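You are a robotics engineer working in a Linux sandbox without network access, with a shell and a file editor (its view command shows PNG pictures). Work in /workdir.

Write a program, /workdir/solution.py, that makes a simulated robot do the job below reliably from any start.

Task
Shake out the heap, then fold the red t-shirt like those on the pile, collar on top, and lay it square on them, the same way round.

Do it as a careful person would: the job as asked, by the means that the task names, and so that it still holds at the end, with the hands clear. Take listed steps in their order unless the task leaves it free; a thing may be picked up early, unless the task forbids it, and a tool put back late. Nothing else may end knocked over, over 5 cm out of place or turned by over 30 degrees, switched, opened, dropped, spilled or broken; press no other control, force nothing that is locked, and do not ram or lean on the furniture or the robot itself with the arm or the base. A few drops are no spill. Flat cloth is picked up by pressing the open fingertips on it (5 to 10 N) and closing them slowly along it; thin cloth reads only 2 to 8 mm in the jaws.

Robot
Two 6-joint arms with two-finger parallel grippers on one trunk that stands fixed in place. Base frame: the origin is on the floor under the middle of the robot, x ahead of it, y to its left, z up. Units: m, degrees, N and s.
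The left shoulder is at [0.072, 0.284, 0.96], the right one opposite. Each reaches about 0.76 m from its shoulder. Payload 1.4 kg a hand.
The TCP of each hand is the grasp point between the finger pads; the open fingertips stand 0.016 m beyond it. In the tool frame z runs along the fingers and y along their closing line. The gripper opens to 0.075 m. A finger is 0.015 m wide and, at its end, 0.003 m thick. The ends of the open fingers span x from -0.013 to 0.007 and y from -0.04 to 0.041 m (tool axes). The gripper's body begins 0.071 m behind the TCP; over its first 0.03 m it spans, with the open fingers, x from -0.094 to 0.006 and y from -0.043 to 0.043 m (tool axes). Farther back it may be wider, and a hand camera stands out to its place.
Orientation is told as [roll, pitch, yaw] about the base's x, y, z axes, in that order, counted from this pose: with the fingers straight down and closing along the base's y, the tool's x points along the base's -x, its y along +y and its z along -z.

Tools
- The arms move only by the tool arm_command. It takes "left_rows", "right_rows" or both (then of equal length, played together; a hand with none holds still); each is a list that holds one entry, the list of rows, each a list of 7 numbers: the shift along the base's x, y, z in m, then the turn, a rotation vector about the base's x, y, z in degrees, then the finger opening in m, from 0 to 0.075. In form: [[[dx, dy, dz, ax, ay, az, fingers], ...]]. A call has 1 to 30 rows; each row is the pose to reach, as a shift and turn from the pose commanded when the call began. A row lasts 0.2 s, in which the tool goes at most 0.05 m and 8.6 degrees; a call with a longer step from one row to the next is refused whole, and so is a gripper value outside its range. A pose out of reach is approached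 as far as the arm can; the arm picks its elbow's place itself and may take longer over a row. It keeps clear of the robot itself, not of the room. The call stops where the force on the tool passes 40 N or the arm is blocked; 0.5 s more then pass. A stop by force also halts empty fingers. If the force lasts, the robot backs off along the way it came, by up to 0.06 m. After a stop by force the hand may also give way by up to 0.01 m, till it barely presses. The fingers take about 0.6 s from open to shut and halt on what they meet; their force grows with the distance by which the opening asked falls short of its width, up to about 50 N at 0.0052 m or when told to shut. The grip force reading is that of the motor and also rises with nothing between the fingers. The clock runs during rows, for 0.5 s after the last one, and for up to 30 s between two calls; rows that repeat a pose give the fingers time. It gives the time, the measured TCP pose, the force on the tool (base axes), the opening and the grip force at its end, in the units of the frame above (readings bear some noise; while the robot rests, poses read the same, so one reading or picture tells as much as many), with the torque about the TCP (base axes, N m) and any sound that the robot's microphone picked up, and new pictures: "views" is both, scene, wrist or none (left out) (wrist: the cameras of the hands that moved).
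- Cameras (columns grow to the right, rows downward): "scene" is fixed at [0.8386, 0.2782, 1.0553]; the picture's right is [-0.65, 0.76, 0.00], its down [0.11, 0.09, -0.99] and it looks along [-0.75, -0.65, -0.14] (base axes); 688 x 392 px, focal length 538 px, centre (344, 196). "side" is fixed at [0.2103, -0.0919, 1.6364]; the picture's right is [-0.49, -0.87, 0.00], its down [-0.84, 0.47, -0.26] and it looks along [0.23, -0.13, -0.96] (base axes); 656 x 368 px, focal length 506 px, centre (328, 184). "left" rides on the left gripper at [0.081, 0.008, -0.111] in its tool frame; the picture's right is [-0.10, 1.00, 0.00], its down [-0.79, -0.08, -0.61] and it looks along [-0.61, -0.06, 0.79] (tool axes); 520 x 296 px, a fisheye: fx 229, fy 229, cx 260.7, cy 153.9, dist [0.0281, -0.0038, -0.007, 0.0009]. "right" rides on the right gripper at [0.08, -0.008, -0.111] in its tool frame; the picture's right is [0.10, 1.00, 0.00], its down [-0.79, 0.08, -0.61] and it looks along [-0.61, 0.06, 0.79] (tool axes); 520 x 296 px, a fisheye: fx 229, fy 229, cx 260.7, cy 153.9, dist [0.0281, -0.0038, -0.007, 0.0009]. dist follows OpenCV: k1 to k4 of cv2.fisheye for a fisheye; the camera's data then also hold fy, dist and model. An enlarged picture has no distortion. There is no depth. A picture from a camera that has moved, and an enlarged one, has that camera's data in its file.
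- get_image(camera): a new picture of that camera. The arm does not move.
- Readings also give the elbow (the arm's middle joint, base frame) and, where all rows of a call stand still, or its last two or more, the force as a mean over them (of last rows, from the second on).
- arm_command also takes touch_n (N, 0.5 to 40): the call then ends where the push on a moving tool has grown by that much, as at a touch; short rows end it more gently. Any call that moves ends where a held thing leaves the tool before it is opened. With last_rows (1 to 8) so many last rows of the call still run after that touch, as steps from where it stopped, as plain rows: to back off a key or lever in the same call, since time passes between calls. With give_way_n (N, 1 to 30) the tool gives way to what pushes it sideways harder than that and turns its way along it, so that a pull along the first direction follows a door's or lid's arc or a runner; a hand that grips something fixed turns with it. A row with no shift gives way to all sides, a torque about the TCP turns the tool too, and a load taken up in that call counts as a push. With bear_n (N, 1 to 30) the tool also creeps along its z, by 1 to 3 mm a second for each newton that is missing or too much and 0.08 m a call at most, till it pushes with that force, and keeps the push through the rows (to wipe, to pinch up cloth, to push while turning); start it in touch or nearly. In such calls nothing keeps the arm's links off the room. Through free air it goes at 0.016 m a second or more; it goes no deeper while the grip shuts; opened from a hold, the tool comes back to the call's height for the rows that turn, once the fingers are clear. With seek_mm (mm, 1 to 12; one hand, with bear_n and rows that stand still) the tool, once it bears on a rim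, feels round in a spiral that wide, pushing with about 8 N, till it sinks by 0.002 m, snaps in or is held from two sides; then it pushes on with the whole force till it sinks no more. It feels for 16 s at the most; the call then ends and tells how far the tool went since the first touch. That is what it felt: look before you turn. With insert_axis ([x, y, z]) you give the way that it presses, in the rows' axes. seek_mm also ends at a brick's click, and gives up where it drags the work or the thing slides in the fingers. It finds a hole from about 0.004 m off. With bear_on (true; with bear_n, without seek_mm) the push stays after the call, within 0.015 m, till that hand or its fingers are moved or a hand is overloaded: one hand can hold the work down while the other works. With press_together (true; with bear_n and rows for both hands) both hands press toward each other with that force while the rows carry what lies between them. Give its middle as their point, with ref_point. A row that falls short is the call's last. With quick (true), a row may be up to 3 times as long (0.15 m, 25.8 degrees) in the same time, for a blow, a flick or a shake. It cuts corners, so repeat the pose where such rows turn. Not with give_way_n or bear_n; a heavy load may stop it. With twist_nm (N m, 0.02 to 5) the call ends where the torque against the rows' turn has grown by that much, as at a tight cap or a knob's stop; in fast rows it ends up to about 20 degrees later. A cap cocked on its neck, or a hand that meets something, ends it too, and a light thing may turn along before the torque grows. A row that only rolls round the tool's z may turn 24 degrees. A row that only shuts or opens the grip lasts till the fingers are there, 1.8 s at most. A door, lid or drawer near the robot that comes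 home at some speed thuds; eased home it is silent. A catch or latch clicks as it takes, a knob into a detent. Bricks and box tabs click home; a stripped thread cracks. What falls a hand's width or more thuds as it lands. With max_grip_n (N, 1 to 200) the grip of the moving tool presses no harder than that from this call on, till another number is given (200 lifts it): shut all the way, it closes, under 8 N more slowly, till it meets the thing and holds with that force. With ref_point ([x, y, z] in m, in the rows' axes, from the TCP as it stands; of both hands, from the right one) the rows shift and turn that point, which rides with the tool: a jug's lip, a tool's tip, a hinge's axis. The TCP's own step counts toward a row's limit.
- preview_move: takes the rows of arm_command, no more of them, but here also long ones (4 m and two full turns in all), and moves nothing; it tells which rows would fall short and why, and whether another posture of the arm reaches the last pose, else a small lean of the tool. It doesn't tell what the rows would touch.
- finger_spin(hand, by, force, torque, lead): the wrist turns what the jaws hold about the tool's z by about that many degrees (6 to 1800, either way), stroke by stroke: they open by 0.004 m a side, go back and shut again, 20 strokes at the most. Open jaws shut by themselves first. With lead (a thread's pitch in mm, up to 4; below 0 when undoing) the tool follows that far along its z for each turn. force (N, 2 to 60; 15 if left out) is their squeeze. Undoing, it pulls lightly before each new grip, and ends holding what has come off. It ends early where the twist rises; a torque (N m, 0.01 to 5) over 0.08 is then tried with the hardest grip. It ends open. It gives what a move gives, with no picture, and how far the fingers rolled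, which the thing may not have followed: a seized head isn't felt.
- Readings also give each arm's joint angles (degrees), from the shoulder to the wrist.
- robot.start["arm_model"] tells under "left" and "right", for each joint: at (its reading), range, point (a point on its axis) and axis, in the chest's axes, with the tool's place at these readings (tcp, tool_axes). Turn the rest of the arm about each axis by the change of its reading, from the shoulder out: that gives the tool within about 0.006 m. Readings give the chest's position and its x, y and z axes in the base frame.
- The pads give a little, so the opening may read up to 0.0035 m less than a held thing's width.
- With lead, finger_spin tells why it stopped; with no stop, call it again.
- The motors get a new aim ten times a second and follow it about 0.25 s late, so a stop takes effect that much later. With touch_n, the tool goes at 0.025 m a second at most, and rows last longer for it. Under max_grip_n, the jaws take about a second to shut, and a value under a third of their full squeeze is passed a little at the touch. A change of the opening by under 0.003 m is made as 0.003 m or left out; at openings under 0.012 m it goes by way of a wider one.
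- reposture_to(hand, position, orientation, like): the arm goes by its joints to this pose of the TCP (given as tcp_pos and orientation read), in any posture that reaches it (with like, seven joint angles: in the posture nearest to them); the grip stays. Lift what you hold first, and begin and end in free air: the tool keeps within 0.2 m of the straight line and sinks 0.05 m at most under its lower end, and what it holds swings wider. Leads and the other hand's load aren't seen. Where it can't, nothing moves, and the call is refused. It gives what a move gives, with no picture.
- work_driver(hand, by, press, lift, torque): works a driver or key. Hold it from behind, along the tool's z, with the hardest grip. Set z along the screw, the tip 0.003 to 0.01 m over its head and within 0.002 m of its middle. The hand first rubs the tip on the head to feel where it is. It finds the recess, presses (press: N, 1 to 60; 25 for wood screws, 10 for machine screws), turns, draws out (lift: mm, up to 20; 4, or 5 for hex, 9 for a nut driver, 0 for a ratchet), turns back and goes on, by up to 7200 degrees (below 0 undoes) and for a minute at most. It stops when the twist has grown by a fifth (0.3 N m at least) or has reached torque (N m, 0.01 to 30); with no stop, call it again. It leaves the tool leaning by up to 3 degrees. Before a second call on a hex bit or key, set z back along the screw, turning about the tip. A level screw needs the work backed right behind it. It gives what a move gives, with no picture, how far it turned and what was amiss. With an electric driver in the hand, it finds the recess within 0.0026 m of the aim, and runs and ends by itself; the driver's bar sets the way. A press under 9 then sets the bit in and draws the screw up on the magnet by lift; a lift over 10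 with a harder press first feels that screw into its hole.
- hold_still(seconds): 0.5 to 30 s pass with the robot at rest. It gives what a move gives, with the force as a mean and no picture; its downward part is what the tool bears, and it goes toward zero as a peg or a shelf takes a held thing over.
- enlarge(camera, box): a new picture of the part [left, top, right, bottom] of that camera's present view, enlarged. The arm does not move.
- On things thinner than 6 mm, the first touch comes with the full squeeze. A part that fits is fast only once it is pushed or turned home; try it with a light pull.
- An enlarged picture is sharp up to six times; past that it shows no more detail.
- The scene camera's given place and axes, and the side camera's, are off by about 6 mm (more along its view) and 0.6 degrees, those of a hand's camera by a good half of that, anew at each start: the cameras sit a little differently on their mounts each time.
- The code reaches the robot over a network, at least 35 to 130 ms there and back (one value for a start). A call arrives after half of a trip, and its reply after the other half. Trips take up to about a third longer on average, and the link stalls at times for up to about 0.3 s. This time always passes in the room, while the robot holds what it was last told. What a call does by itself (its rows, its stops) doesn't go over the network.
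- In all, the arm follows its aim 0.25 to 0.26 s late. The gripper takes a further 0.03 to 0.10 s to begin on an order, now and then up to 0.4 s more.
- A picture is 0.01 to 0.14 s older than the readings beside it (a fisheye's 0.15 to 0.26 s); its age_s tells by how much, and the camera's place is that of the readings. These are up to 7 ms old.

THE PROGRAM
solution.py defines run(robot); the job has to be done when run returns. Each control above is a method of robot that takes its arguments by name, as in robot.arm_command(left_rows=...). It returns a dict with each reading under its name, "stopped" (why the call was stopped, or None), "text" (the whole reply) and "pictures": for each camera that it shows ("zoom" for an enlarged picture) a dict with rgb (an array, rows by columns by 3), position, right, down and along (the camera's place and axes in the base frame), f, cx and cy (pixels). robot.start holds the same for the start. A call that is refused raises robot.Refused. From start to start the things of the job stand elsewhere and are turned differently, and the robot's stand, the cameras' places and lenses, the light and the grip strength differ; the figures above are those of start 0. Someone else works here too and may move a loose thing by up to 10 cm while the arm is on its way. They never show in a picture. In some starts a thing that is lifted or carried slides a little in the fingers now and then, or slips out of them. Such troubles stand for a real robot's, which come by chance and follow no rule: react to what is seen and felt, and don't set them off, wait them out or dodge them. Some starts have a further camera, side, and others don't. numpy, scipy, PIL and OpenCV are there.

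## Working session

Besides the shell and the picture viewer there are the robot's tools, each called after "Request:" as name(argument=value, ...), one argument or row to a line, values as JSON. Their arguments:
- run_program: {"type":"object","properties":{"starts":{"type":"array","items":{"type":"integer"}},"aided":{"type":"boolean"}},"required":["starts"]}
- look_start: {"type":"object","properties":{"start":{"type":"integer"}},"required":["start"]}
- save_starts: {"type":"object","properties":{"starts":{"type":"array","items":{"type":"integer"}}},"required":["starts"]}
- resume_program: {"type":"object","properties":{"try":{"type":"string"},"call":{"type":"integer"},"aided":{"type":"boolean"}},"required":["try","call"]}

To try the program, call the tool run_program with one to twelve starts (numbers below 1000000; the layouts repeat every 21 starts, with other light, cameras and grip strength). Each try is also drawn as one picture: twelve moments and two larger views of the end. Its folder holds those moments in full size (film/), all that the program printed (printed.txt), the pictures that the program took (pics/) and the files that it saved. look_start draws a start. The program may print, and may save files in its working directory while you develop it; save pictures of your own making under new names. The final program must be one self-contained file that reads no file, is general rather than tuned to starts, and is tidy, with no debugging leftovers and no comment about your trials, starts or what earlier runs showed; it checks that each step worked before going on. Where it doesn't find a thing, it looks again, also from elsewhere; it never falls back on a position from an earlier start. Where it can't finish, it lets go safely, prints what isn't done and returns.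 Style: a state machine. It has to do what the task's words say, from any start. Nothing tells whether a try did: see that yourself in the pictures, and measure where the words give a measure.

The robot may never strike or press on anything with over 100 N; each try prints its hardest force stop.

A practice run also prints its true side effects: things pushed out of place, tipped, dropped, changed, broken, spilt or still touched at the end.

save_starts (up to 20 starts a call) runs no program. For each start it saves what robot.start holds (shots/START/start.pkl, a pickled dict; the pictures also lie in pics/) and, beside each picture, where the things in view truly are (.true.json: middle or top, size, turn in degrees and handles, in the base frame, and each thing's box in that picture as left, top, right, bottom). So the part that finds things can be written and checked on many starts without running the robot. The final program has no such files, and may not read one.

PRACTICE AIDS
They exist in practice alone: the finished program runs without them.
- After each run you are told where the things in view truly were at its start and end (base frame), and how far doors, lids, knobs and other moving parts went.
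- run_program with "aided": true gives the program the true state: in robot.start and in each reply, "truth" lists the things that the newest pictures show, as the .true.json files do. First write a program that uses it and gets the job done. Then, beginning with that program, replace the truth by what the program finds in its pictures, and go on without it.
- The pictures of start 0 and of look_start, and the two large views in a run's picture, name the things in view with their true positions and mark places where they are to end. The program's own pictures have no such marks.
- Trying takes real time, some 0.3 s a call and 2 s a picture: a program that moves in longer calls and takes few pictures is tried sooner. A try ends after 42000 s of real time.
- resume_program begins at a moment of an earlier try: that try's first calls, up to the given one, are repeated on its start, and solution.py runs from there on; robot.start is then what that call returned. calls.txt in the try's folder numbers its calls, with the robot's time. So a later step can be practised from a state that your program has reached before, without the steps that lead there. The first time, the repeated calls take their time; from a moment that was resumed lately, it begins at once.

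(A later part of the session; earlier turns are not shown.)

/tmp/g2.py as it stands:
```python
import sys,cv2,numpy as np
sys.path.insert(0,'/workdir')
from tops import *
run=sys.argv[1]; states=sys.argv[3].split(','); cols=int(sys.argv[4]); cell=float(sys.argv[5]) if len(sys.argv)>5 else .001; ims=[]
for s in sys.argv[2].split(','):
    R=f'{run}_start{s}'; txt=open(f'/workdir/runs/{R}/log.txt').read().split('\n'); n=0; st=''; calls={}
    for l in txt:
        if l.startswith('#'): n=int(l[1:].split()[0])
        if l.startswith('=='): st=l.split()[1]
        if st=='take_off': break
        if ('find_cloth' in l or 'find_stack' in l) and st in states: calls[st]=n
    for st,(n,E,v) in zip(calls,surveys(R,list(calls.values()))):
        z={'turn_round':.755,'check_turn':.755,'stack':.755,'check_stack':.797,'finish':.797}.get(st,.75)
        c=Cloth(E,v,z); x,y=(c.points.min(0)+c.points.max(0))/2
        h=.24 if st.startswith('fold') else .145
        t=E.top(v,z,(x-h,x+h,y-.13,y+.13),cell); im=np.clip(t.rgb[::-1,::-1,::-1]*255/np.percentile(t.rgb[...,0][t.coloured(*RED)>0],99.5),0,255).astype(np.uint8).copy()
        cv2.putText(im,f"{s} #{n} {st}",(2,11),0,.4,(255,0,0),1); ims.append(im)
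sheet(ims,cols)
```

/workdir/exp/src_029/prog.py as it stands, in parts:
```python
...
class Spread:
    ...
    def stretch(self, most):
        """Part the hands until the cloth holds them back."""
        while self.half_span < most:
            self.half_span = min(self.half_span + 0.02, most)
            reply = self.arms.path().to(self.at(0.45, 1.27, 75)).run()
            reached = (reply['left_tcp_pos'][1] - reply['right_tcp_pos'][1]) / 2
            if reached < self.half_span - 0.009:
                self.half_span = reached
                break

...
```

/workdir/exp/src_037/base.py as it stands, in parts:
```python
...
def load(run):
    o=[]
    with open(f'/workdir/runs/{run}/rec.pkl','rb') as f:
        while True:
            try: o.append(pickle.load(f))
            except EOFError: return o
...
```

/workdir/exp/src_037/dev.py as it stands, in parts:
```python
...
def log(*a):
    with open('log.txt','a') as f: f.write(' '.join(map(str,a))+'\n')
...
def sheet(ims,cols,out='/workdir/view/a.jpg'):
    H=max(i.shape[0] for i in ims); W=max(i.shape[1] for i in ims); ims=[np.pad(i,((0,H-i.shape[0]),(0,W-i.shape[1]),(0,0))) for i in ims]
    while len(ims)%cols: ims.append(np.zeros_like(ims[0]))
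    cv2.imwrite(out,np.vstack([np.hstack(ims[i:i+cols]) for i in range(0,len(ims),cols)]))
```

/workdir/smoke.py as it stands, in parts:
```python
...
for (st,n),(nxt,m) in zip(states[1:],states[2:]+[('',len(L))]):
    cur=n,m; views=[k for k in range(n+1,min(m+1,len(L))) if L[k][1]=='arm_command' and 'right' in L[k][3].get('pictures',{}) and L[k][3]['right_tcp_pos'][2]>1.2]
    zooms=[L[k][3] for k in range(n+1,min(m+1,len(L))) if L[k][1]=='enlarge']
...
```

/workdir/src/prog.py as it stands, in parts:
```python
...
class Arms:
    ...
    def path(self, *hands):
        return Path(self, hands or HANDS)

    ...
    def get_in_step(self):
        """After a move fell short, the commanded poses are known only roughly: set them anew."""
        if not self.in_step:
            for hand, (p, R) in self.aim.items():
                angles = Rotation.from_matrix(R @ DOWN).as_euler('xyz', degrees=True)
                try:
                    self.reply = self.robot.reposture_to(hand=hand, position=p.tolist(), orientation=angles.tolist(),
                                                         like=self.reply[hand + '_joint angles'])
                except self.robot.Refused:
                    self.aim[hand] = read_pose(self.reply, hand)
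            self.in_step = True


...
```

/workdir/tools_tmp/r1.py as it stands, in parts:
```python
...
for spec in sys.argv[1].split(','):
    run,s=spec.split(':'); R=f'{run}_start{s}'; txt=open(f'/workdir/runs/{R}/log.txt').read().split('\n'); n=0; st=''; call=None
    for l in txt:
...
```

View /workdir/view/a.jpg

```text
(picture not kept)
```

```bash
cd /workdir; for s in 190 191 192 197 198 199 201 203 204 211 219 222; do echo "--- $s"; sed -n '/^== stack/,/^== check_stack/p' runs/037_start$s/log.txt | grep -v "find_cloth\|^==" | sed 's/ F\[[^]]*\]//g; s/ g[0-9]*//g; s/lay_on_pile . . //' | grep -v find_parcel | cut -c1-150; done
```

```text
--- 190
#67 t245.8 7s | r [ 0.335 -0.019  1.343] w0.0 
  > Box([  0.464   0.016 174.844] [0.202 0.176]) Box([ 0.422 -0.222  6.297] [0.204 0.165])
#68 t250.6 15s | l [0.379 0.105 0.812] w55.0 | r [ 0.362 -0.052  0.813] w55.2 
    offset left [0.373 0.096 0.745] [-0.004  0.002]
    offset right [ 0.36  -0.045  0.745] [-0.002 -0.003]
#69 t253.1 39s | l [0.375 0.106 0.761] w55.0 | r [ 0.367 -0.048  0.763] w55.2 
#70 t257.1 183s | l [0.369 0.106 0.774] w3.2 | r [ 0.361 -0.053  0.775] w5.7 
#71 t261.3 242s | l [ 0.297 -0.147  1.029] w3.2 | r [ 0.326 -0.319  1.028] w5.5 
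#72 t265.8 254s | l [ 0.476 -0.131  0.827] w3.2 | r [ 0.498 -0.299  0.826] w5.5 
#73 t268.9 61s | l [0.53  0.001 0.936] w30.0 | r [ 0.554 -0.293  0.903] w30.4 
--- 191
#74 t283.4 7s | r [ 0.334 -0.028  1.345] w0.0 
  > Box([  0.473   0.024 179.908] [0.206 0.179]) Box([ 0.42  -0.227  3.834] [0.21  0.173])
#75 t287.9 15s | l [0.384 0.1   0.811] w55.0 | r [ 0.375 -0.054  0.809] w55.5 
    offset left [0.377 0.095 0.745] [ 0.003 -0.001]
    offset right [ 0.377 -0.047  0.745] [ 0.003 -0.006]
#76 t290.4 67s | l [0.392 0.096 0.762] w54.9 | r [ 0.382 -0.053  0.763] w55.7 
#77 t298.6 358s | l [0.385 0.097 0.775] w5.0 | r [ 0.378 -0.057  0.773] w5.2 
#78 t302.8 183s | l [ 0.308 -0.152  1.032] w5.0 | r [ 0.32  -0.325  1.029] w5.1 
#79 t307.2 194s | l [ 0.488 -0.141  0.825] w5.0 | r [ 0.499 -0.311  0.825] w5.1 
#80 t310.2 85s | l [ 0.54  -0.013  0.933] w29.9 | r [ 0.56  -0.309  0.903] w30.1 
--- 192
#70 t262.6 7s | r [ 0.342 -0.028  1.338] w0.0 
  > Box([  0.479   0.014 178.91 ] [0.202 0.183]) Box([ 0.426 -0.221  3.27 ] [0.206 0.161])
#71 t267.1 13s | l [0.387 0.099 0.81 ] w54.8 | r [ 0.38  -0.07   0.811] w54.8 
    offset left [0.385 0.088 0.745] [ 0. -0.]
    offset right [ 0.382 -0.057  0.745] [ 0.004 -0.003]
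#72 t269.6 34s | l [0.386 0.1   0.757] w54.8 | r [ 0.386 -0.068  0.759] w54.8 
#73 t272.5 128s | l [0.381 0.1   0.771] w5.2 | r [ 0.384 -0.068  0.773] w7.8 
#74 t276.7 263s | l [ 0.311 -0.137  1.025] w5.2 | r [ 0.322 -0.312  1.028] w7.4 
#75 t281.1 260s | l [ 0.482 -0.128  0.819] w5.2 | r [ 0.491 -0.302  0.823] w7.4 
#76 t283.9 72s | l [0.542 0.004 0.927] w30.3 | r [ 0.547 -0.305  0.898] w30.3 
--- 197
#69 t241.2 6s | r [ 0.347 -0.032  1.338] w0.0 
  > Box([   0.482    0.013 -178.664] [0.205 0.184]) Box([ 0.422 -0.224  3.773] [0.204 0.174])
#70 t245.7 13s | l [0.383 0.091 0.814] w55.3 | r [ 0.377 -0.077  0.809] w55.3 
    offset left [0.38  0.086 0.745] [-0.005  0.001]
    offset right [ 0.384 -0.063  0.745] [0.006 0.   ]
#71 t248.2 45s | l [0.384 0.088 0.763] w55.3 | r [ 0.387 -0.072  0.758] w55.3 
#72 t255.9 254s | l [0.375 0.092 0.775] w4.7 | r [ 0.383 -0.074  0.771] w4.4 
#73 t260.1 238s | l [ 0.298 -0.145  1.036] w4.6 | r [ 0.319 -0.314  1.03 ] w2.9 
#74 t264.5 278s | l [ 0.476 -0.139  0.828] w4.7 | r [ 0.491 -0.306  0.823] w2.9 
#75 t267.6 79s | l [ 0.535 -0.007  0.939] w29.6 | r [ 0.547 -0.307  0.9  ] w29.9 
--- 198
#69 t247.5 7s | r [ 0.338 -0.028  1.345] w0.0 
  > Box([  0.479   0.019 175.834] [0.206 0.178]) Box([ 0.421 -0.223  7.531] [0.207 0.174])
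#70 t252.2 13s | l [0.399 0.11  0.81 ] w55.2 | r [ 0.381 -0.057  0.813] w55.9 
    offset left [0.394 0.096 0.745] [-0.004  0.002]
    offset right [ 0.384 -0.047  0.745] [ 0.002 -0.004]
#71 t254.7 41s | l [0.396 0.111 0.761] w55.2 | r [ 0.39  -0.051  0.763] w55.7 
#72 t263.1 546s | l [0.39  0.111 0.771] w2.1 | r [ 0.385 -0.055  0.776] w4.6 
#73 t265.7 125s | l [0.395 0.11  0.762] w65.1 | r [ 0.384 -0.056  0.776] w4.6 
#74 t269.3 131s | l [0.39  0.11  0.772] w4.6 | r [ 0.384 -0.056  0.777] w4.6 
#75 t273.5 214s | l [ 0.297 -0.144  1.026] w4.4 | r [ 0.323 -0.322  1.03 ] w4.6 
#76 t277.9 210s | l [ 0.474 -0.122  0.826] w4.4 | r [ 0.502 -0.299  0.828] w4.6 
#77 t280.9 130s | l [0.531 0.012 0.932] w30.4 | r [ 0.553 -0.294  0.905] w29.4 
--- 199
#80 t292.7 7s | r [ 0.348 -0.035  1.339] w0.0 
  > Box([  0.507   0.013 177.055] [0.206 0.194]) Box([ 0.416 -0.22   1.734] [0.207 0.166])
#81 t297.3 16s | l [0.419 0.11  0.812] w55.2 | r [ 0.408 -0.073  0.809] w55.4 
    offset left [0.417 0.098 0.745] [ 0.004 -0.002]
    offset right [ 0.409 -0.062  0.745] [ 0.01  -0.003]
#82 t299.8 72s | l [0.425 0.107 0.758] w55.2 | r [ 0.422 -0.072  0.76 ] w55.4 
#83 t303.1 263s | l [0.418 0.108 0.771] w4.1 | r [ 0.417 -0.074  0.772] w4.3 
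#84 t307.3 200s | l [ 0.303 -0.126  1.03 ] w4.1 | r [ 0.319 -0.314  1.031] w4.3 
#85 t311.7 136s | l [ 0.482 -0.125  0.823] w4.1 | r [ 0.493 -0.313  0.825] w4.1 
#86 t314.8 132s | l [0.541 0.001 0.93 ] w30.0 | r [ 0.549 -0.313  0.9  ] w30.0 
--- 201
#68 t245.7 5s | r [ 0.327 -0.014  1.346] w0.0 
  > Box([  0.46    0.026 169.211] [0.208 0.181]) Box([ 0.411 -0.223  3.004] [0.206 0.17 ])
#69 t250.6 13s | l [0.391 0.135 0.811] w56.8 | r [ 0.352 -0.024  0.817] w56.8 
    offset left [0.385 0.124 0.745] [-0.  0.]
    offset right [ 0.356 -0.029  0.745] [-0.004 -0.   ]
#70 t253.0 65s | l [0.391 0.135 0.758] w56.8 | r [ 0.354 -0.018  0.766] w56.8 
#71 t261.5 524s | l [0.384 0.137 0.771] w0.0 | r [ 0.353 -0.021  0.781] w7.0 
#72 t264.1 74s | l [0.395 0.13  0.759] w67.4 | r [ 0.353 -0.021  0.781] w7.0 
#73 t267.2 142s | l [0.389 0.131 0.771] w2.7 | r [ 0.353 -0.021  0.781] w7.0 
stack: a move was refused: 0.0768956963640909 is not a number from 0 to 0.075
#74 t269.4 98s | l [0.399 0.158 0.874] w29.6 | r [ 0.344 -0.04   0.89 ] w30.0 
#75 t274.0 18s | l [0.376 0.355 1.204] w0.0 | r [ 0.328 -0.011  1.344] w0.0 
  > Box([  0.433   0.027 173.859] [0.203 0.181]) Box([ 0.411 -0.223  3.004] [0.206 0.17 ])
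#76 t278.8 19s | l [0.371 0.126 0.809] w55.5 | r [ 0.343 -0.033  0.815] w55.3 
    offset left [0.364 0.115 0.745] [ 0.001 -0.001]
    offset right [ 0.348 -0.037  0.745] [-0.004 -0.   ]
#77 t281.2 66s | l [0.372 0.126 0.758] w55.5 | r [ 0.346 -0.026  0.767] w55.3 
#78 t284.9 203s | l [0.366 0.124 0.772] w4.2 | r [ 0.344 -0.03   0.78 ] w7.4 
#79 t289.1 170s | l [ 0.298 -0.134  1.027] w4.0 | r [ 0.31  -0.308  1.029] w7.2 
#80 t293.5 199s | l [ 0.472 -0.127  0.821] w4.0 | r [ 0.487 -0.297  0.829] w7.2 
#81 t296.7 82s | l [ 0.531 -0.001  0.932] w30.0 | r [ 0.544 -0.296  0.91 ] w30.2 
--- 203
#69 t247.9 5s | r [ 0.343 -0.026  1.341] w0.0 
  > Box([   0.473    0.006 -174.04 ] [0.205 0.165]) Box([ 0.415 -0.216  6.012] [0.199 0.17 ])
#70 t252.2 11s | l [0.377 0.066 0.815] w54.9 | r [ 0.391 -0.076  0.811] w54.9 
    offset left [0.377 0.06  0.745] [ 0.001 -0.   ]
    offset right [ 0.39  -0.067  0.745] [ 0.005 -0.002]
#71 t254.6 86s | l [0.384 0.057 0.767] w54.7 | r [ 0.401 -0.072  0.761] w54.9 
#72 t267.2 742s | l [0.377 0.06  0.78 ] w3.6 | r [ 0.396 -0.074  0.774] w4.8 
#73 t271.4 204s | l [ 0.292 -0.162  1.041] w3.4 | r [ 0.321 -0.301  1.03 ] w4.8 
#74 t275.8 199s | l [ 0.47  -0.15   0.831] w3.4 | r [ 0.496 -0.282  0.825] w4.8 
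#75 t278.9 113s | l [ 0.522 -0.013  0.949] w30.4 | r [ 0.55  -0.281  0.905] w29.8 
--- 204
#67 t245.3 6s | r [ 0.334 -0.021  1.346] w0.0 
  > Box([  0.475   0.024 171.961] [0.201 0.173]) Box([ 0.42  -0.222  6.801] [0.203 0.166])
#68 t250.1 10s | l [0.404 0.112 0.812] w54.7 | r [ 0.371 -0.035  0.815] w55.1 
    offset left [0.394 0.104 0.745] [ 0.004 -0.002]
    offset right [ 0.375 -0.032  0.745] [ 0.004 -0.001]
#69 t252.6 39s | l [0.41  0.107 0.76 ] w54.7 | r [ 0.383 -0.029  0.763] w55.1 
#70 t260.8 579s | l [0.403 0.106 0.773] w5.3 | r [ 0.378 -0.034  0.776] w6.8 
#71 t265.0 114s | l [ 0.306 -0.153  1.03 ] w5.3 | r [ 0.326 -0.31   1.027] w6.8 
#72 t269.4 214s | l [ 0.48  -0.139  0.826] w5.3 | r [ 0.499 -0.29   0.825] w6.8 
#73 t272.4 129s | l [ 0.534 -0.006  0.936] w30.4 | r [ 0.562 -0.284  0.903] w29.6 
--- 211
#67 t248.9 6s | r [ 0.337 -0.021  1.345] w0.0 
  > Box([  0.473   0.015 177.393] [0.204 0.172]) Box([ 0.419 -0.22   6.583] [0.208 0.167])
#68 t253.4 12s | l [0.386 0.093 0.811] w55.4 | r [ 0.384 -0.053  0.814] w55.0 
    offset left [0.386 0.085 0.745] [ 0.005 -0.002]
    offset right [ 0.38  -0.047  0.745] [ 0.006 -0.001]
#69 t256.0 39s | l [0.396 0.089 0.761] w55.4 | r [ 0.396 -0.047  0.762] w55.0 
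#70 t258.9 202s | l [0.405 0.082 0.766] w12.5 | r [ 0.406 -0.041  0.766] w13.1 stopped in row 4 (right hand): the held thing left the tool; the comman
stack: stopped in row 4 (right hand): the held thing left the tool; the commanded pose is now the measured one
#71 t260.9 125s | l [0.404 0.119 0.855] w29.4 | r [ 0.397 -0.065  0.866] w30.1 
#72 t265.1 14s | l [0.375 0.35  1.202] w0.0 | r [ 0.334 -0.023  1.341] w0.0 
  > Box([  0.471   0.016 177.313] [0.202 0.171]) Box([ 0.419 -0.22   6.583] [0.208 0.167])
#73 t269.8 14s | l [0.39  0.095 0.808] w55.0 | r [ 0.384 -0.052  0.81 ] w54.4 
    offset left [0.39  0.084 0.745] [ 0.003 -0.001]
    offset right [ 0.384 -0.044  0.745] [ 0.008 -0.002]
#74 t272.3 80s | l [0.396 0.092 0.761] w55.0 | r [ 0.398 -0.047  0.761] w54.4 
#75 t276.3 223s | l [0.392 0.089 0.775] w6.4 | r [ 0.394 -0.051  0.773] w6.7 
#76 t280.6 172s | l [ 0.297 -0.155  1.027] w6.1 | r [ 0.329 -0.309  1.025] w6.7 
#77 t285.1 264s | l [ 0.479 -0.142  0.827] w5.1 | r [ 0.505 -0.289  0.825] w6.7 
#78 t288.1 130s | l [ 0.527 -0.006  0.931] w30.1 | r [ 0.551 -0.286  0.898] w29.4 
--- 219
#70 t256.6 6s | r [ 0.347 -0.034  1.344] w0.0 
  > Box([   0.481    0.002 -178.512] [0.201 0.176]) Box([ 0.414 -0.231  2.491] [0.197 0.176])
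#71 t261.1 11s | l [0.389 0.08  0.812] w55.1 | r [ 0.387 -0.075  0.813] w54.8 
    offset left [0.387 0.066 0.745] [-0.005  0.001]
    offset right [ 0.39  -0.069  0.745] [0.002 0.   ]
#72 t263.7 42s | l [0.386 0.081 0.76 ] w55.1 | r [ 0.396 -0.07   0.762] w54.8 
#73 t267.7 133s | l [0.382 0.08  0.772] w4.6 | r [ 0.391 -0.072  0.774] w6.7 
#74 t271.9 207s | l [ 0.299 -0.146  1.023] w4.6 | r [ 0.314 -0.311  1.024] w6.7 
#75 t276.4 325s | l [ 0.473 -0.138  0.823] w4.6 | r [ 0.485 -0.304  0.825] w6.7 
#76 t279.5 113s | l [ 0.53  -0.009  0.931] w30.4 | r [ 0.54  -0.304  0.904] w29.6 
--- 222
#67 t239.9 5s | r [ 0.337 -0.021  1.343] w0.0 
  > Box([  0.459   0.004 173.508] [0.213 0.18 ]) Box([ 0.413 -0.232  2.6  ] [0.208 0.17 ])
#68 t244.7 12s | l [0.383 0.106 0.811] w60.5 | r [ 0.351 -0.053  0.816] w60.8 
    offset left [0.374 0.092 0.745] [-0.008  0.004]
    offset right [ 0.357 -0.057  0.745] [-0.    -0.002]
#69 t247.2 42s | l [0.374 0.11  0.758] w60.5 | r [ 0.357 -0.049  0.764] w60.8 
#70 t255.5 321s | l [0.369 0.109 0.773] w1.9 | r [ 0.354 -0.053  0.779] w5.8 
#71 t258.1 196s | l [0.374 0.109 0.759] w71.0 | r [ 0.354 -0.053  0.779] w5.8 
#72 t266.3 442s | l [0.37  0.109 0.772] w8.0 | r [ 0.354 -0.053  0.78 ] w5.8 
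#73 t270.6 234s | l [ 0.291 -0.138  1.036] w7.7 | r [ 0.307 -0.319  1.039] w5.4 
#74 t275.0 241s | l [ 0.478 -0.13   0.821] w7.7 | r [ 0.499 -0.306  0.829] w5.1 
#75 t278.0 122s | l [ 0.533 -0.002  0.931] w29.8 | r [ 0.57  -0.306  0.913] w30.1 
```

```bash
cd /workdir; python3 /tmp/g2.py 037 190,191,192,197,198,199,201,203,204,211,219,222 stack 4 .0009
```

```text
(no output)
```

View /workdir/view/a.jpg

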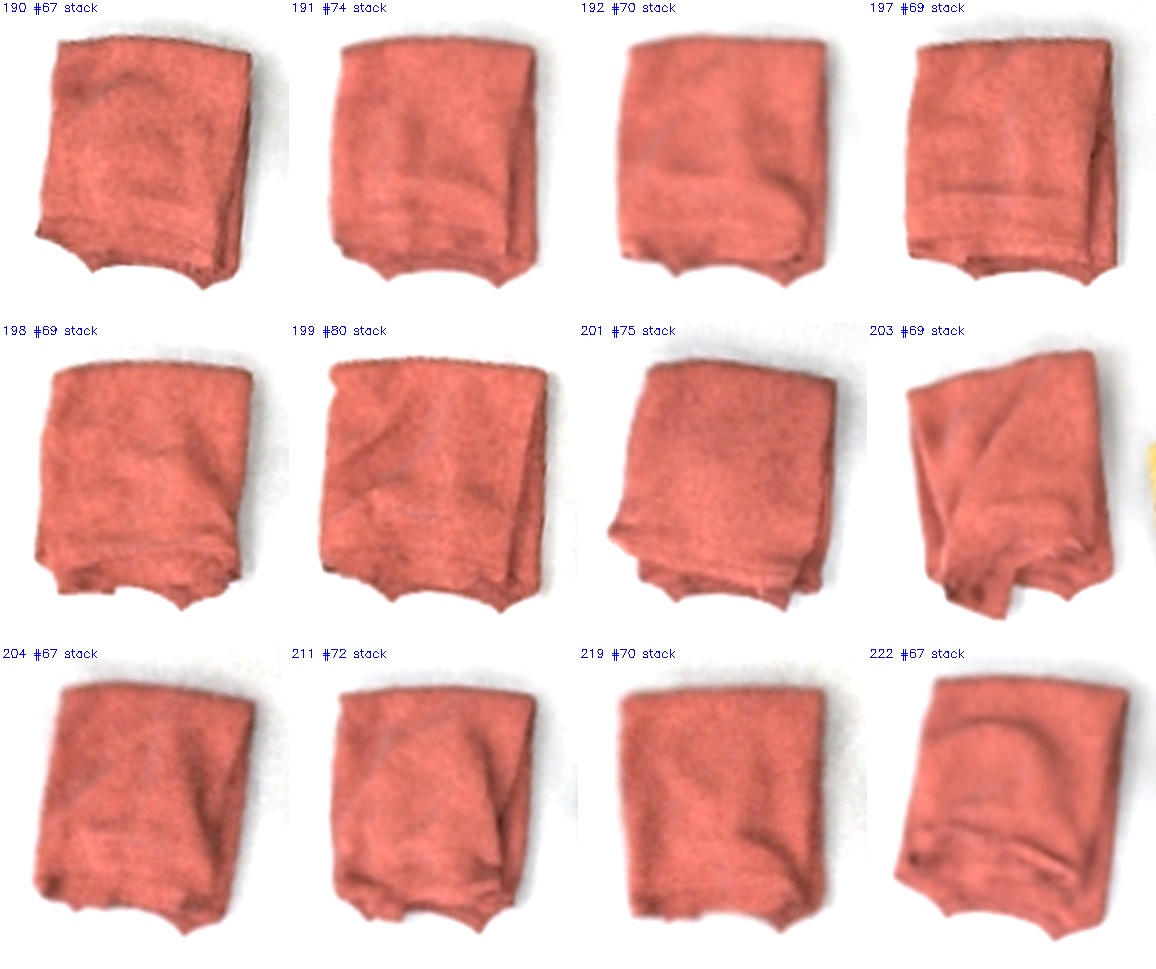

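```bash
cd /workdir; cat > /tmp/h37.py <<'E'
"""h37.py RUN N,N which(hang|laid|pinch|press|hover|end) cam cols"""
import sys,cv2,numpy as np,re
sys.path.insert(0,'/workdir')
from tops import *
run,which,cam,cols=sys.argv[1],sys.argv[3].split(','),sys.argv[4].split(','),int(sys.argv[5]); ims=[]; size=int(sys.argv[6]) if len(sys.argv)>6 else 300
for s in sys.argv[2].split(','):
    R=f'{run}_start{s}'; txt=open(f'/workdir/runs/{R}/log.txt').read(); L=load(R)
    k=[int(m[1]) for m in re.finditer(r'== check_stack call (\d+)',txt)][0]
    for w in which:
      n=k-{'end':0,'laid':1,'hang':2,'pinch':3,'press':4,'hover':5}[w]; r=L[n][3]
      for c in cam:
        if c not in r['pictures']: continue
        P=r['pictures'][c]; im=P['rgb'][...,::-1].copy()
        if c in('scene','side'):
            m=(np.array(r['left_tcp_pos'])+r['right_tcp_pos'])/2-[0,0,{'hang':.11,'end':.1}.get(w,0)]-([.06,0,0] if w in('laid','end') else 0)
            d=m-P['position']; z=d@P['along']; u,v=int(P['cx']+P['f']*(d@P['right'])/z),int(P['cy']+P['f']*(d@P['down'])/z); h=int(P['f']*.17/z)
            im=np.pad(im,((400,400),(400,400),(0,0)))[400+v-h:400+v+h,400+u-h:400+u+h]; im=cv2.resize(im,(size,size),interpolation=cv2.INTER_CUBIC)
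        im=np.clip(im*(200/np.percentile(im,90)),0,255).astype(np.uint8)
        cv2.putText(im,f"{s} #{n} {w}",(2,11),0,.4,(255,0,0),1); ims.append(im)
sheet(ims,cols)
E
python3 /tmp/h37.py 037 190,191,192,197,198,199,201,203,204,211,219,222 hang scene 4
```

```text
(no output)
```

View /workdir/view/a.jpg

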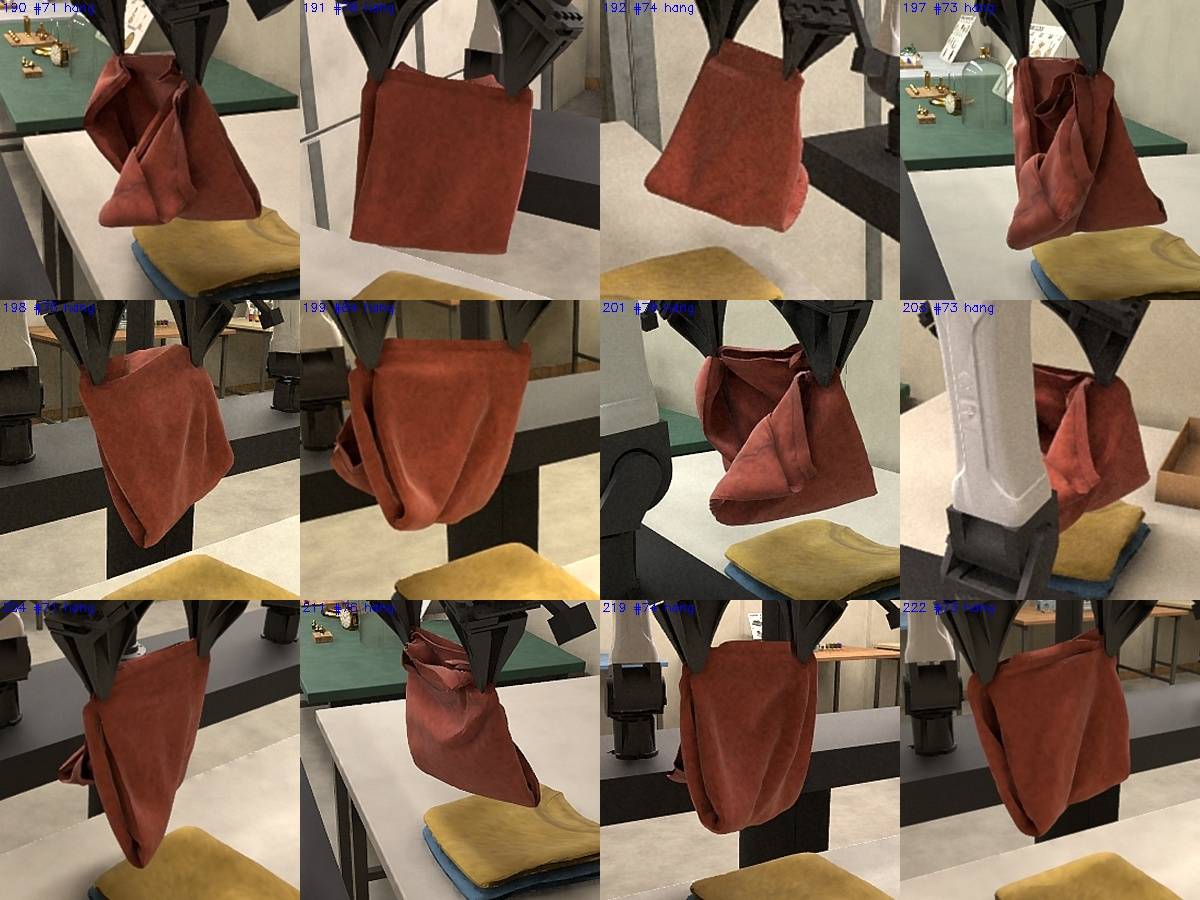

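```bash
cd /workdir; cat > /tmp/h38.py <<'E'
"""h38.py RUN N,N which cams cols : wrist crops around the fingertips"""
import sys,cv2,numpy as np,re
sys.path.insert(0,'/workdir')
from tops import *
run,which,cam,cols=sys.argv[1],sys.argv[3].split(','),sys.argv[4].split(','),int(sys.argv[5]); ims=[]; k2=float(sys.argv[6]) if len(sys.argv)>6 else 1.2
for s in sys.argv[2].split(','):
    R=f'{run}_start{s}'; txt=open(f'/workdir/runs/{R}/log.txt').read(); L=load(R)
    k=[int(m[1]) for m in re.finditer(r'== check_stack call (\d+)',txt)][0]
    for c in cam:
      for w in which:
        n=k-{'end':0,'laid':1,'hang':2,'pinch':3,'press':4,'hover':5}[w]; r=L[n][3]
        if c not in r['pictures']: continue
        im=r['pictures'][c]['rgb'][...,::-1][40:250,135:385]; im=cv2.resize(im,None,fx=k2,fy=k2,interpolation=cv2.INTER_CUBIC)
        im=(255*np.clip(im/np.percentile(im,97),0,1)**.75).astype(np.uint8)
        cv2.putText(im,f"{s} #{n} {w} {c}",(2,11),0,.4,(255,0,0),1); ims.append(im)
sheet(ims,cols)
E
python3 /tmp/h38.py 037 190,191,192,204,219 press,pinch left,right 4
```

```text
(no output)
```

View /workdir/view/a.jpg

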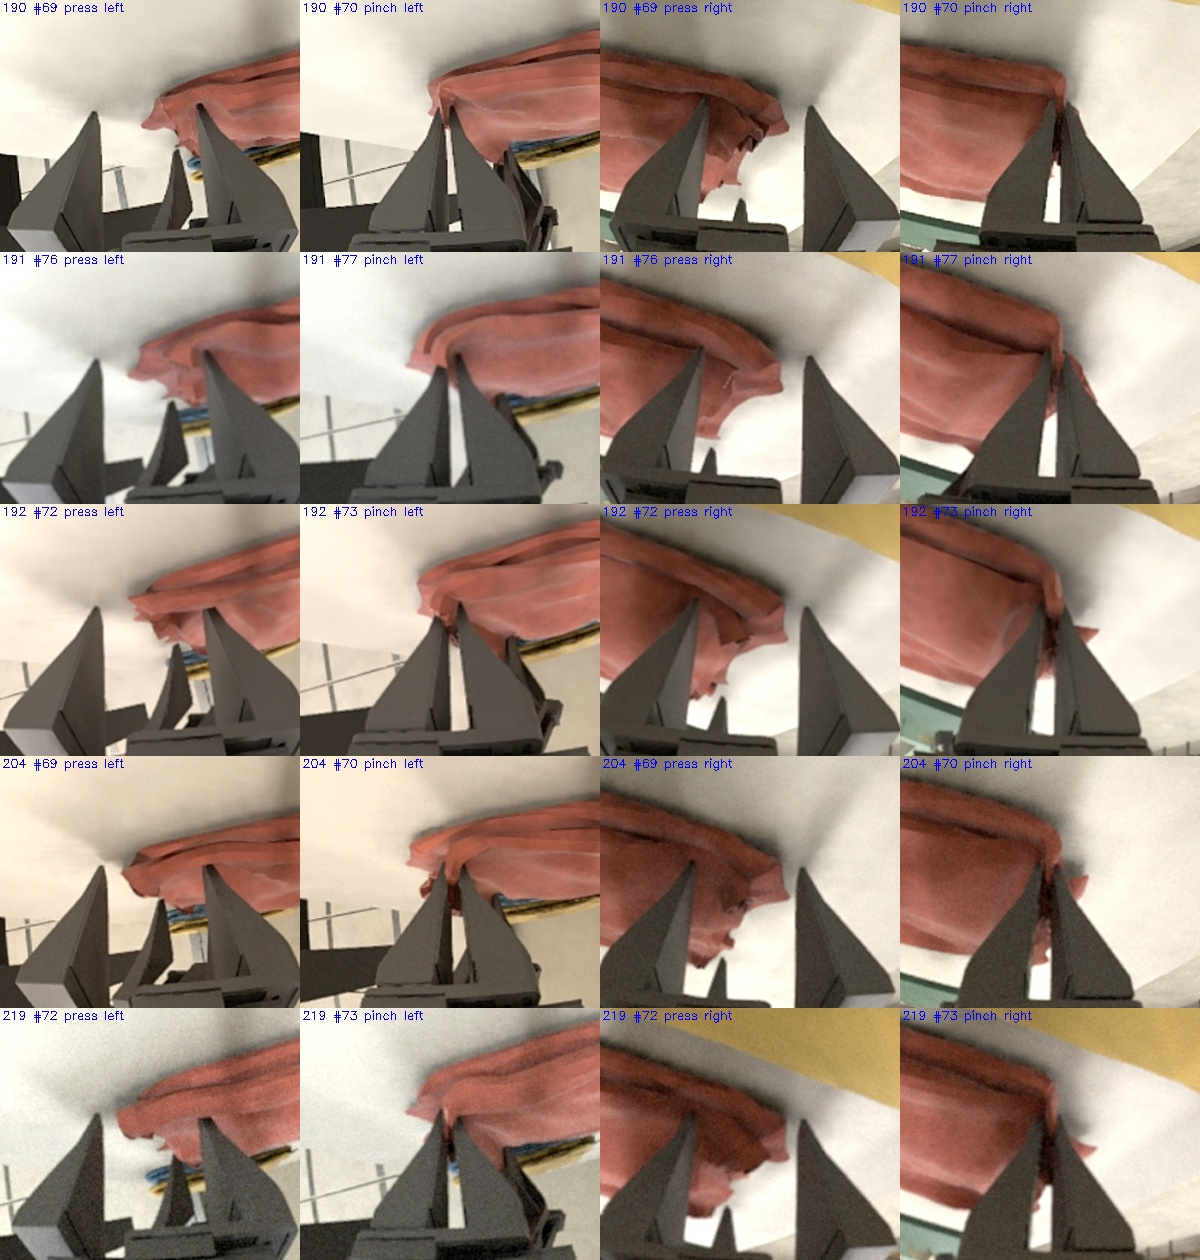

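```bash
cd /workdir; python3 /tmp/g2.py 037 190,191,192,197,198,199,201,203,204,211,219,222 turn_round 4 .0009
```

```text
(no output)
```

View /workdir/view/a.jpg

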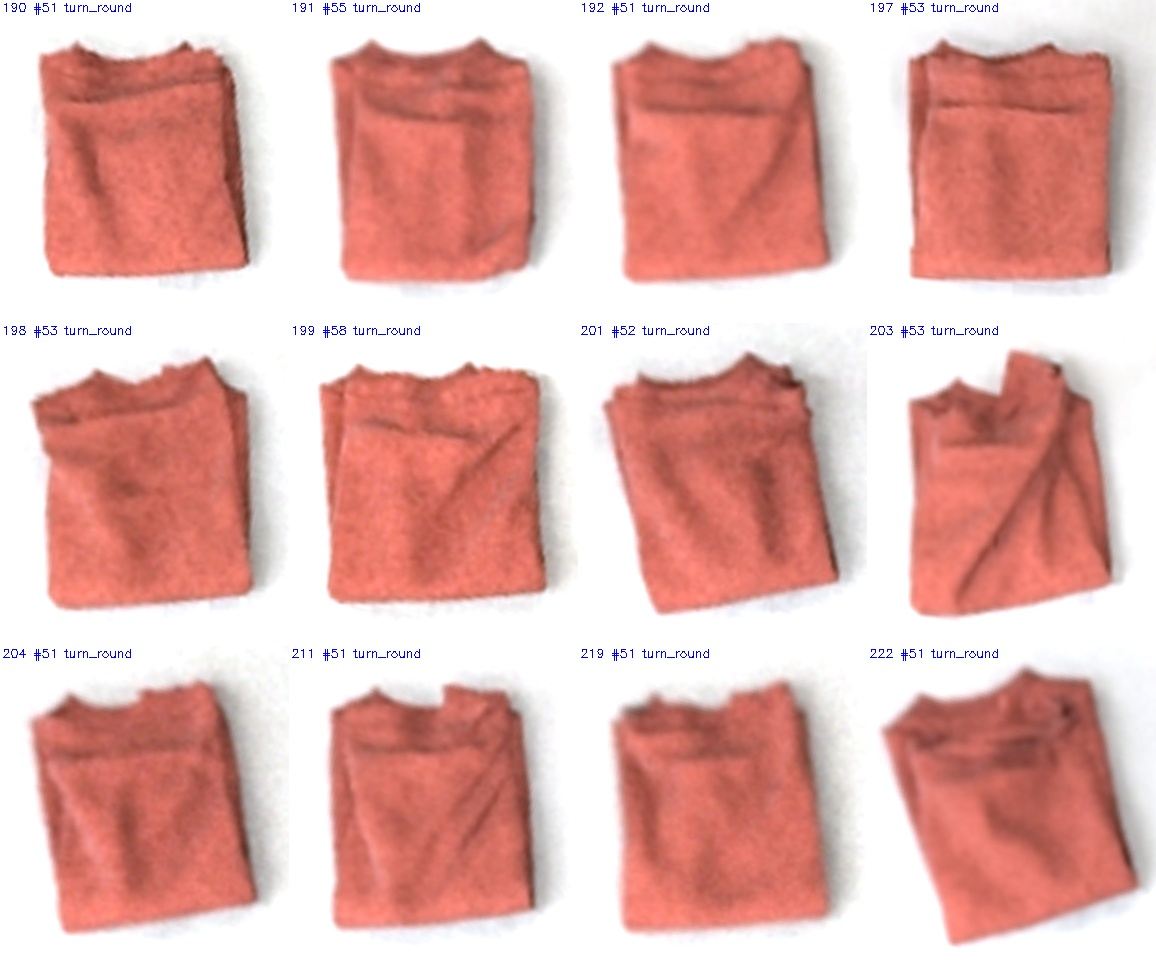

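```bash
cd /workdir; python3 /tmp/h37.py 037 191,198,211,222 pinch,hang,laid,end scene 4 310
```

```text
(no output)
```

View /workdir/view/a.jpg

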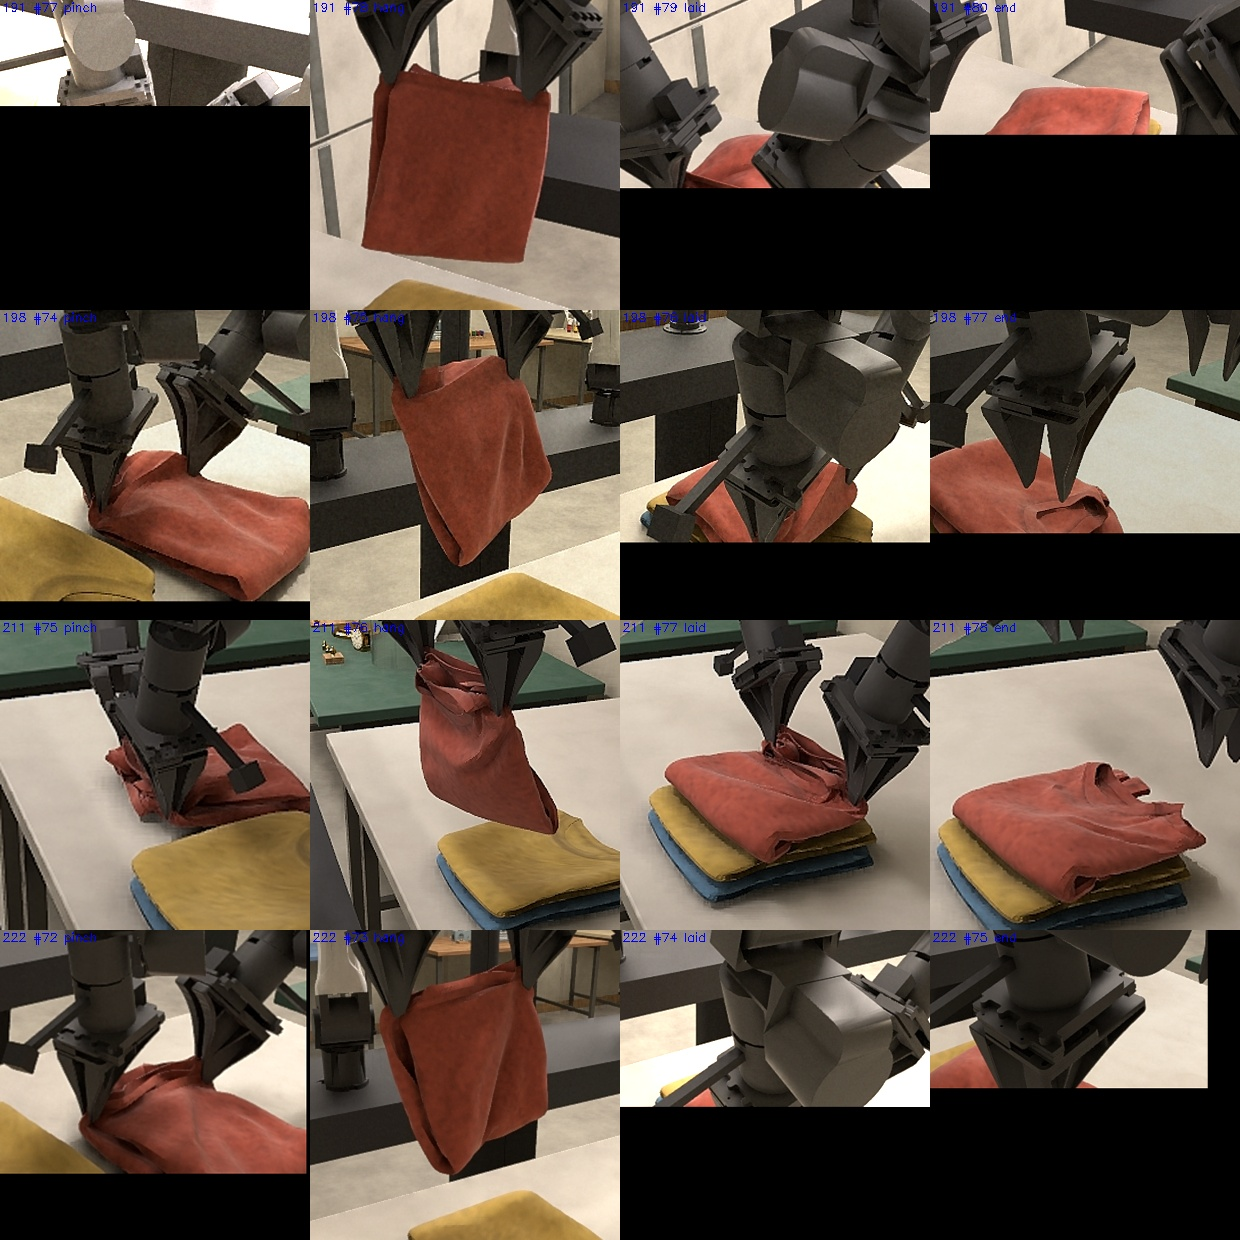

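```bash
cd /workdir; python3 /tmp/g2.py 037 190,191,192,197,198,199,201,203,204,211,219,222 fold_in_half 6 .0013; grep -h -A7 "> fold_hem_to_collar" runs/037_start{192,203,211,191}/log.txt | sed 's/ F\[[^]]*\]//g; s/ g[0-9]*//g' | cut -c1-130
```

```text
  > fold_hem_to_collar . . Frame([ 0.292 -0.01   2.273]) 0.249
#47 t175.0 12s | l [0.297 0.071 0.803] w44.8 | r [ 0.304 -0.086  0.805] w44.8 
    offset left [0.303 0.056 0.742] [ 0.002 -0.   ]
    offset right [ 0.306 -0.072  0.742] [-0.001 -0.   ]
#48 t177.4 58s | l [0.309 0.063 0.754] w44.8 | r [ 0.31  -0.081  0.755] w44.8 
#49 t180.8 194s | l [0.304 0.066 0.766] w3.3 | r [ 0.304 -0.085  0.765] w4.1 
#50 t187.2 225s | l [0.54  0.164 0.879] w30.3 | r [ 0.546 -0.164  0.882] w30.0 
== turn_round call 50 t 187 min 56
--
  > fold_hem_to_collar . . Frame([ 0.309  0.008 -1.267]) 0.198
#49 t164.3 11s | l [0.314 0.069 0.811] w44.5 | r [ 0.325 -0.073  0.808] w44.5 
    offset left [0.321 0.065 0.742] [ 0. -0.]
    offset right [ 0.322 -0.063  0.742] [0.004 0.   ]
#50 t166.7 33s | l [0.327 0.059 0.766] w44.5 | r [ 0.334 -0.066  0.759] w44.5 
#51 t174.5 349s | l [0.32  0.064 0.773] w3.4 | r [ 0.326 -0.07   0.766] w6.1 
#52 t181.1 328s | l [0.541 0.148 0.894] w30.3 | r [ 0.546 -0.153  0.887] w29.9 
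== turn_round call 52 t 181 min 54
--
  > fold_hem_to_collar . . Frame([0.287 0.007 0.948]) 0.244
#47 t167.5 10s | l [0.288 0.076 0.804] w44.5 | r [ 0.307 -0.069  0.807] w45.1 
    offset left [0.297 0.067 0.742] [ 0.006 -0.   ]
    offset right [ 0.302 -0.061  0.742] [0.006 0.   ]
#48 t170.0 46s | l [0.305 0.067 0.76 ] w44.5 | r [ 0.324 -0.059  0.763] w44.8 
#49 t177.9 424s | l [0.299 0.071 0.769] w3.2 | r [ 0.316 -0.065  0.77 ] w5.1 
#50 t184.4 250s | l [0.542 0.174 0.888] w30.1 | r [ 0.55  -0.141  0.891] w30.1 
== turn_round call 50 t 184 min 56
--
  > fold_hem_to_collar . . Frame([ 0.299  0.021 -0.133]) 0.243
#46 t164.7 12s | l [0.312 0.088 0.808] w45.5 | r [ 0.312 -0.052  0.81 ] w44.8 
    offset left [0.312 0.082 0.742] [ 0.002 -0.   ]
    offset right [ 0.313 -0.046  0.742] [-0.003 -0.   ]
#47 t167.3 45s | l [0.324 0.081 0.761] w45.4 | r [ 0.321 -0.043  0.765] w44.7 
#48 t174.9 395s | l [0.317 0.085 0.771] w5.1 | r [ 0.311 -0.049  0.771] w5.2 
#49 t181.3 248s | l [0.538 0.179 0.887] w30.0 | r [ 0.536 -0.137  0.889] w30.2 
== turn_round call 49 t 181 min 55
```

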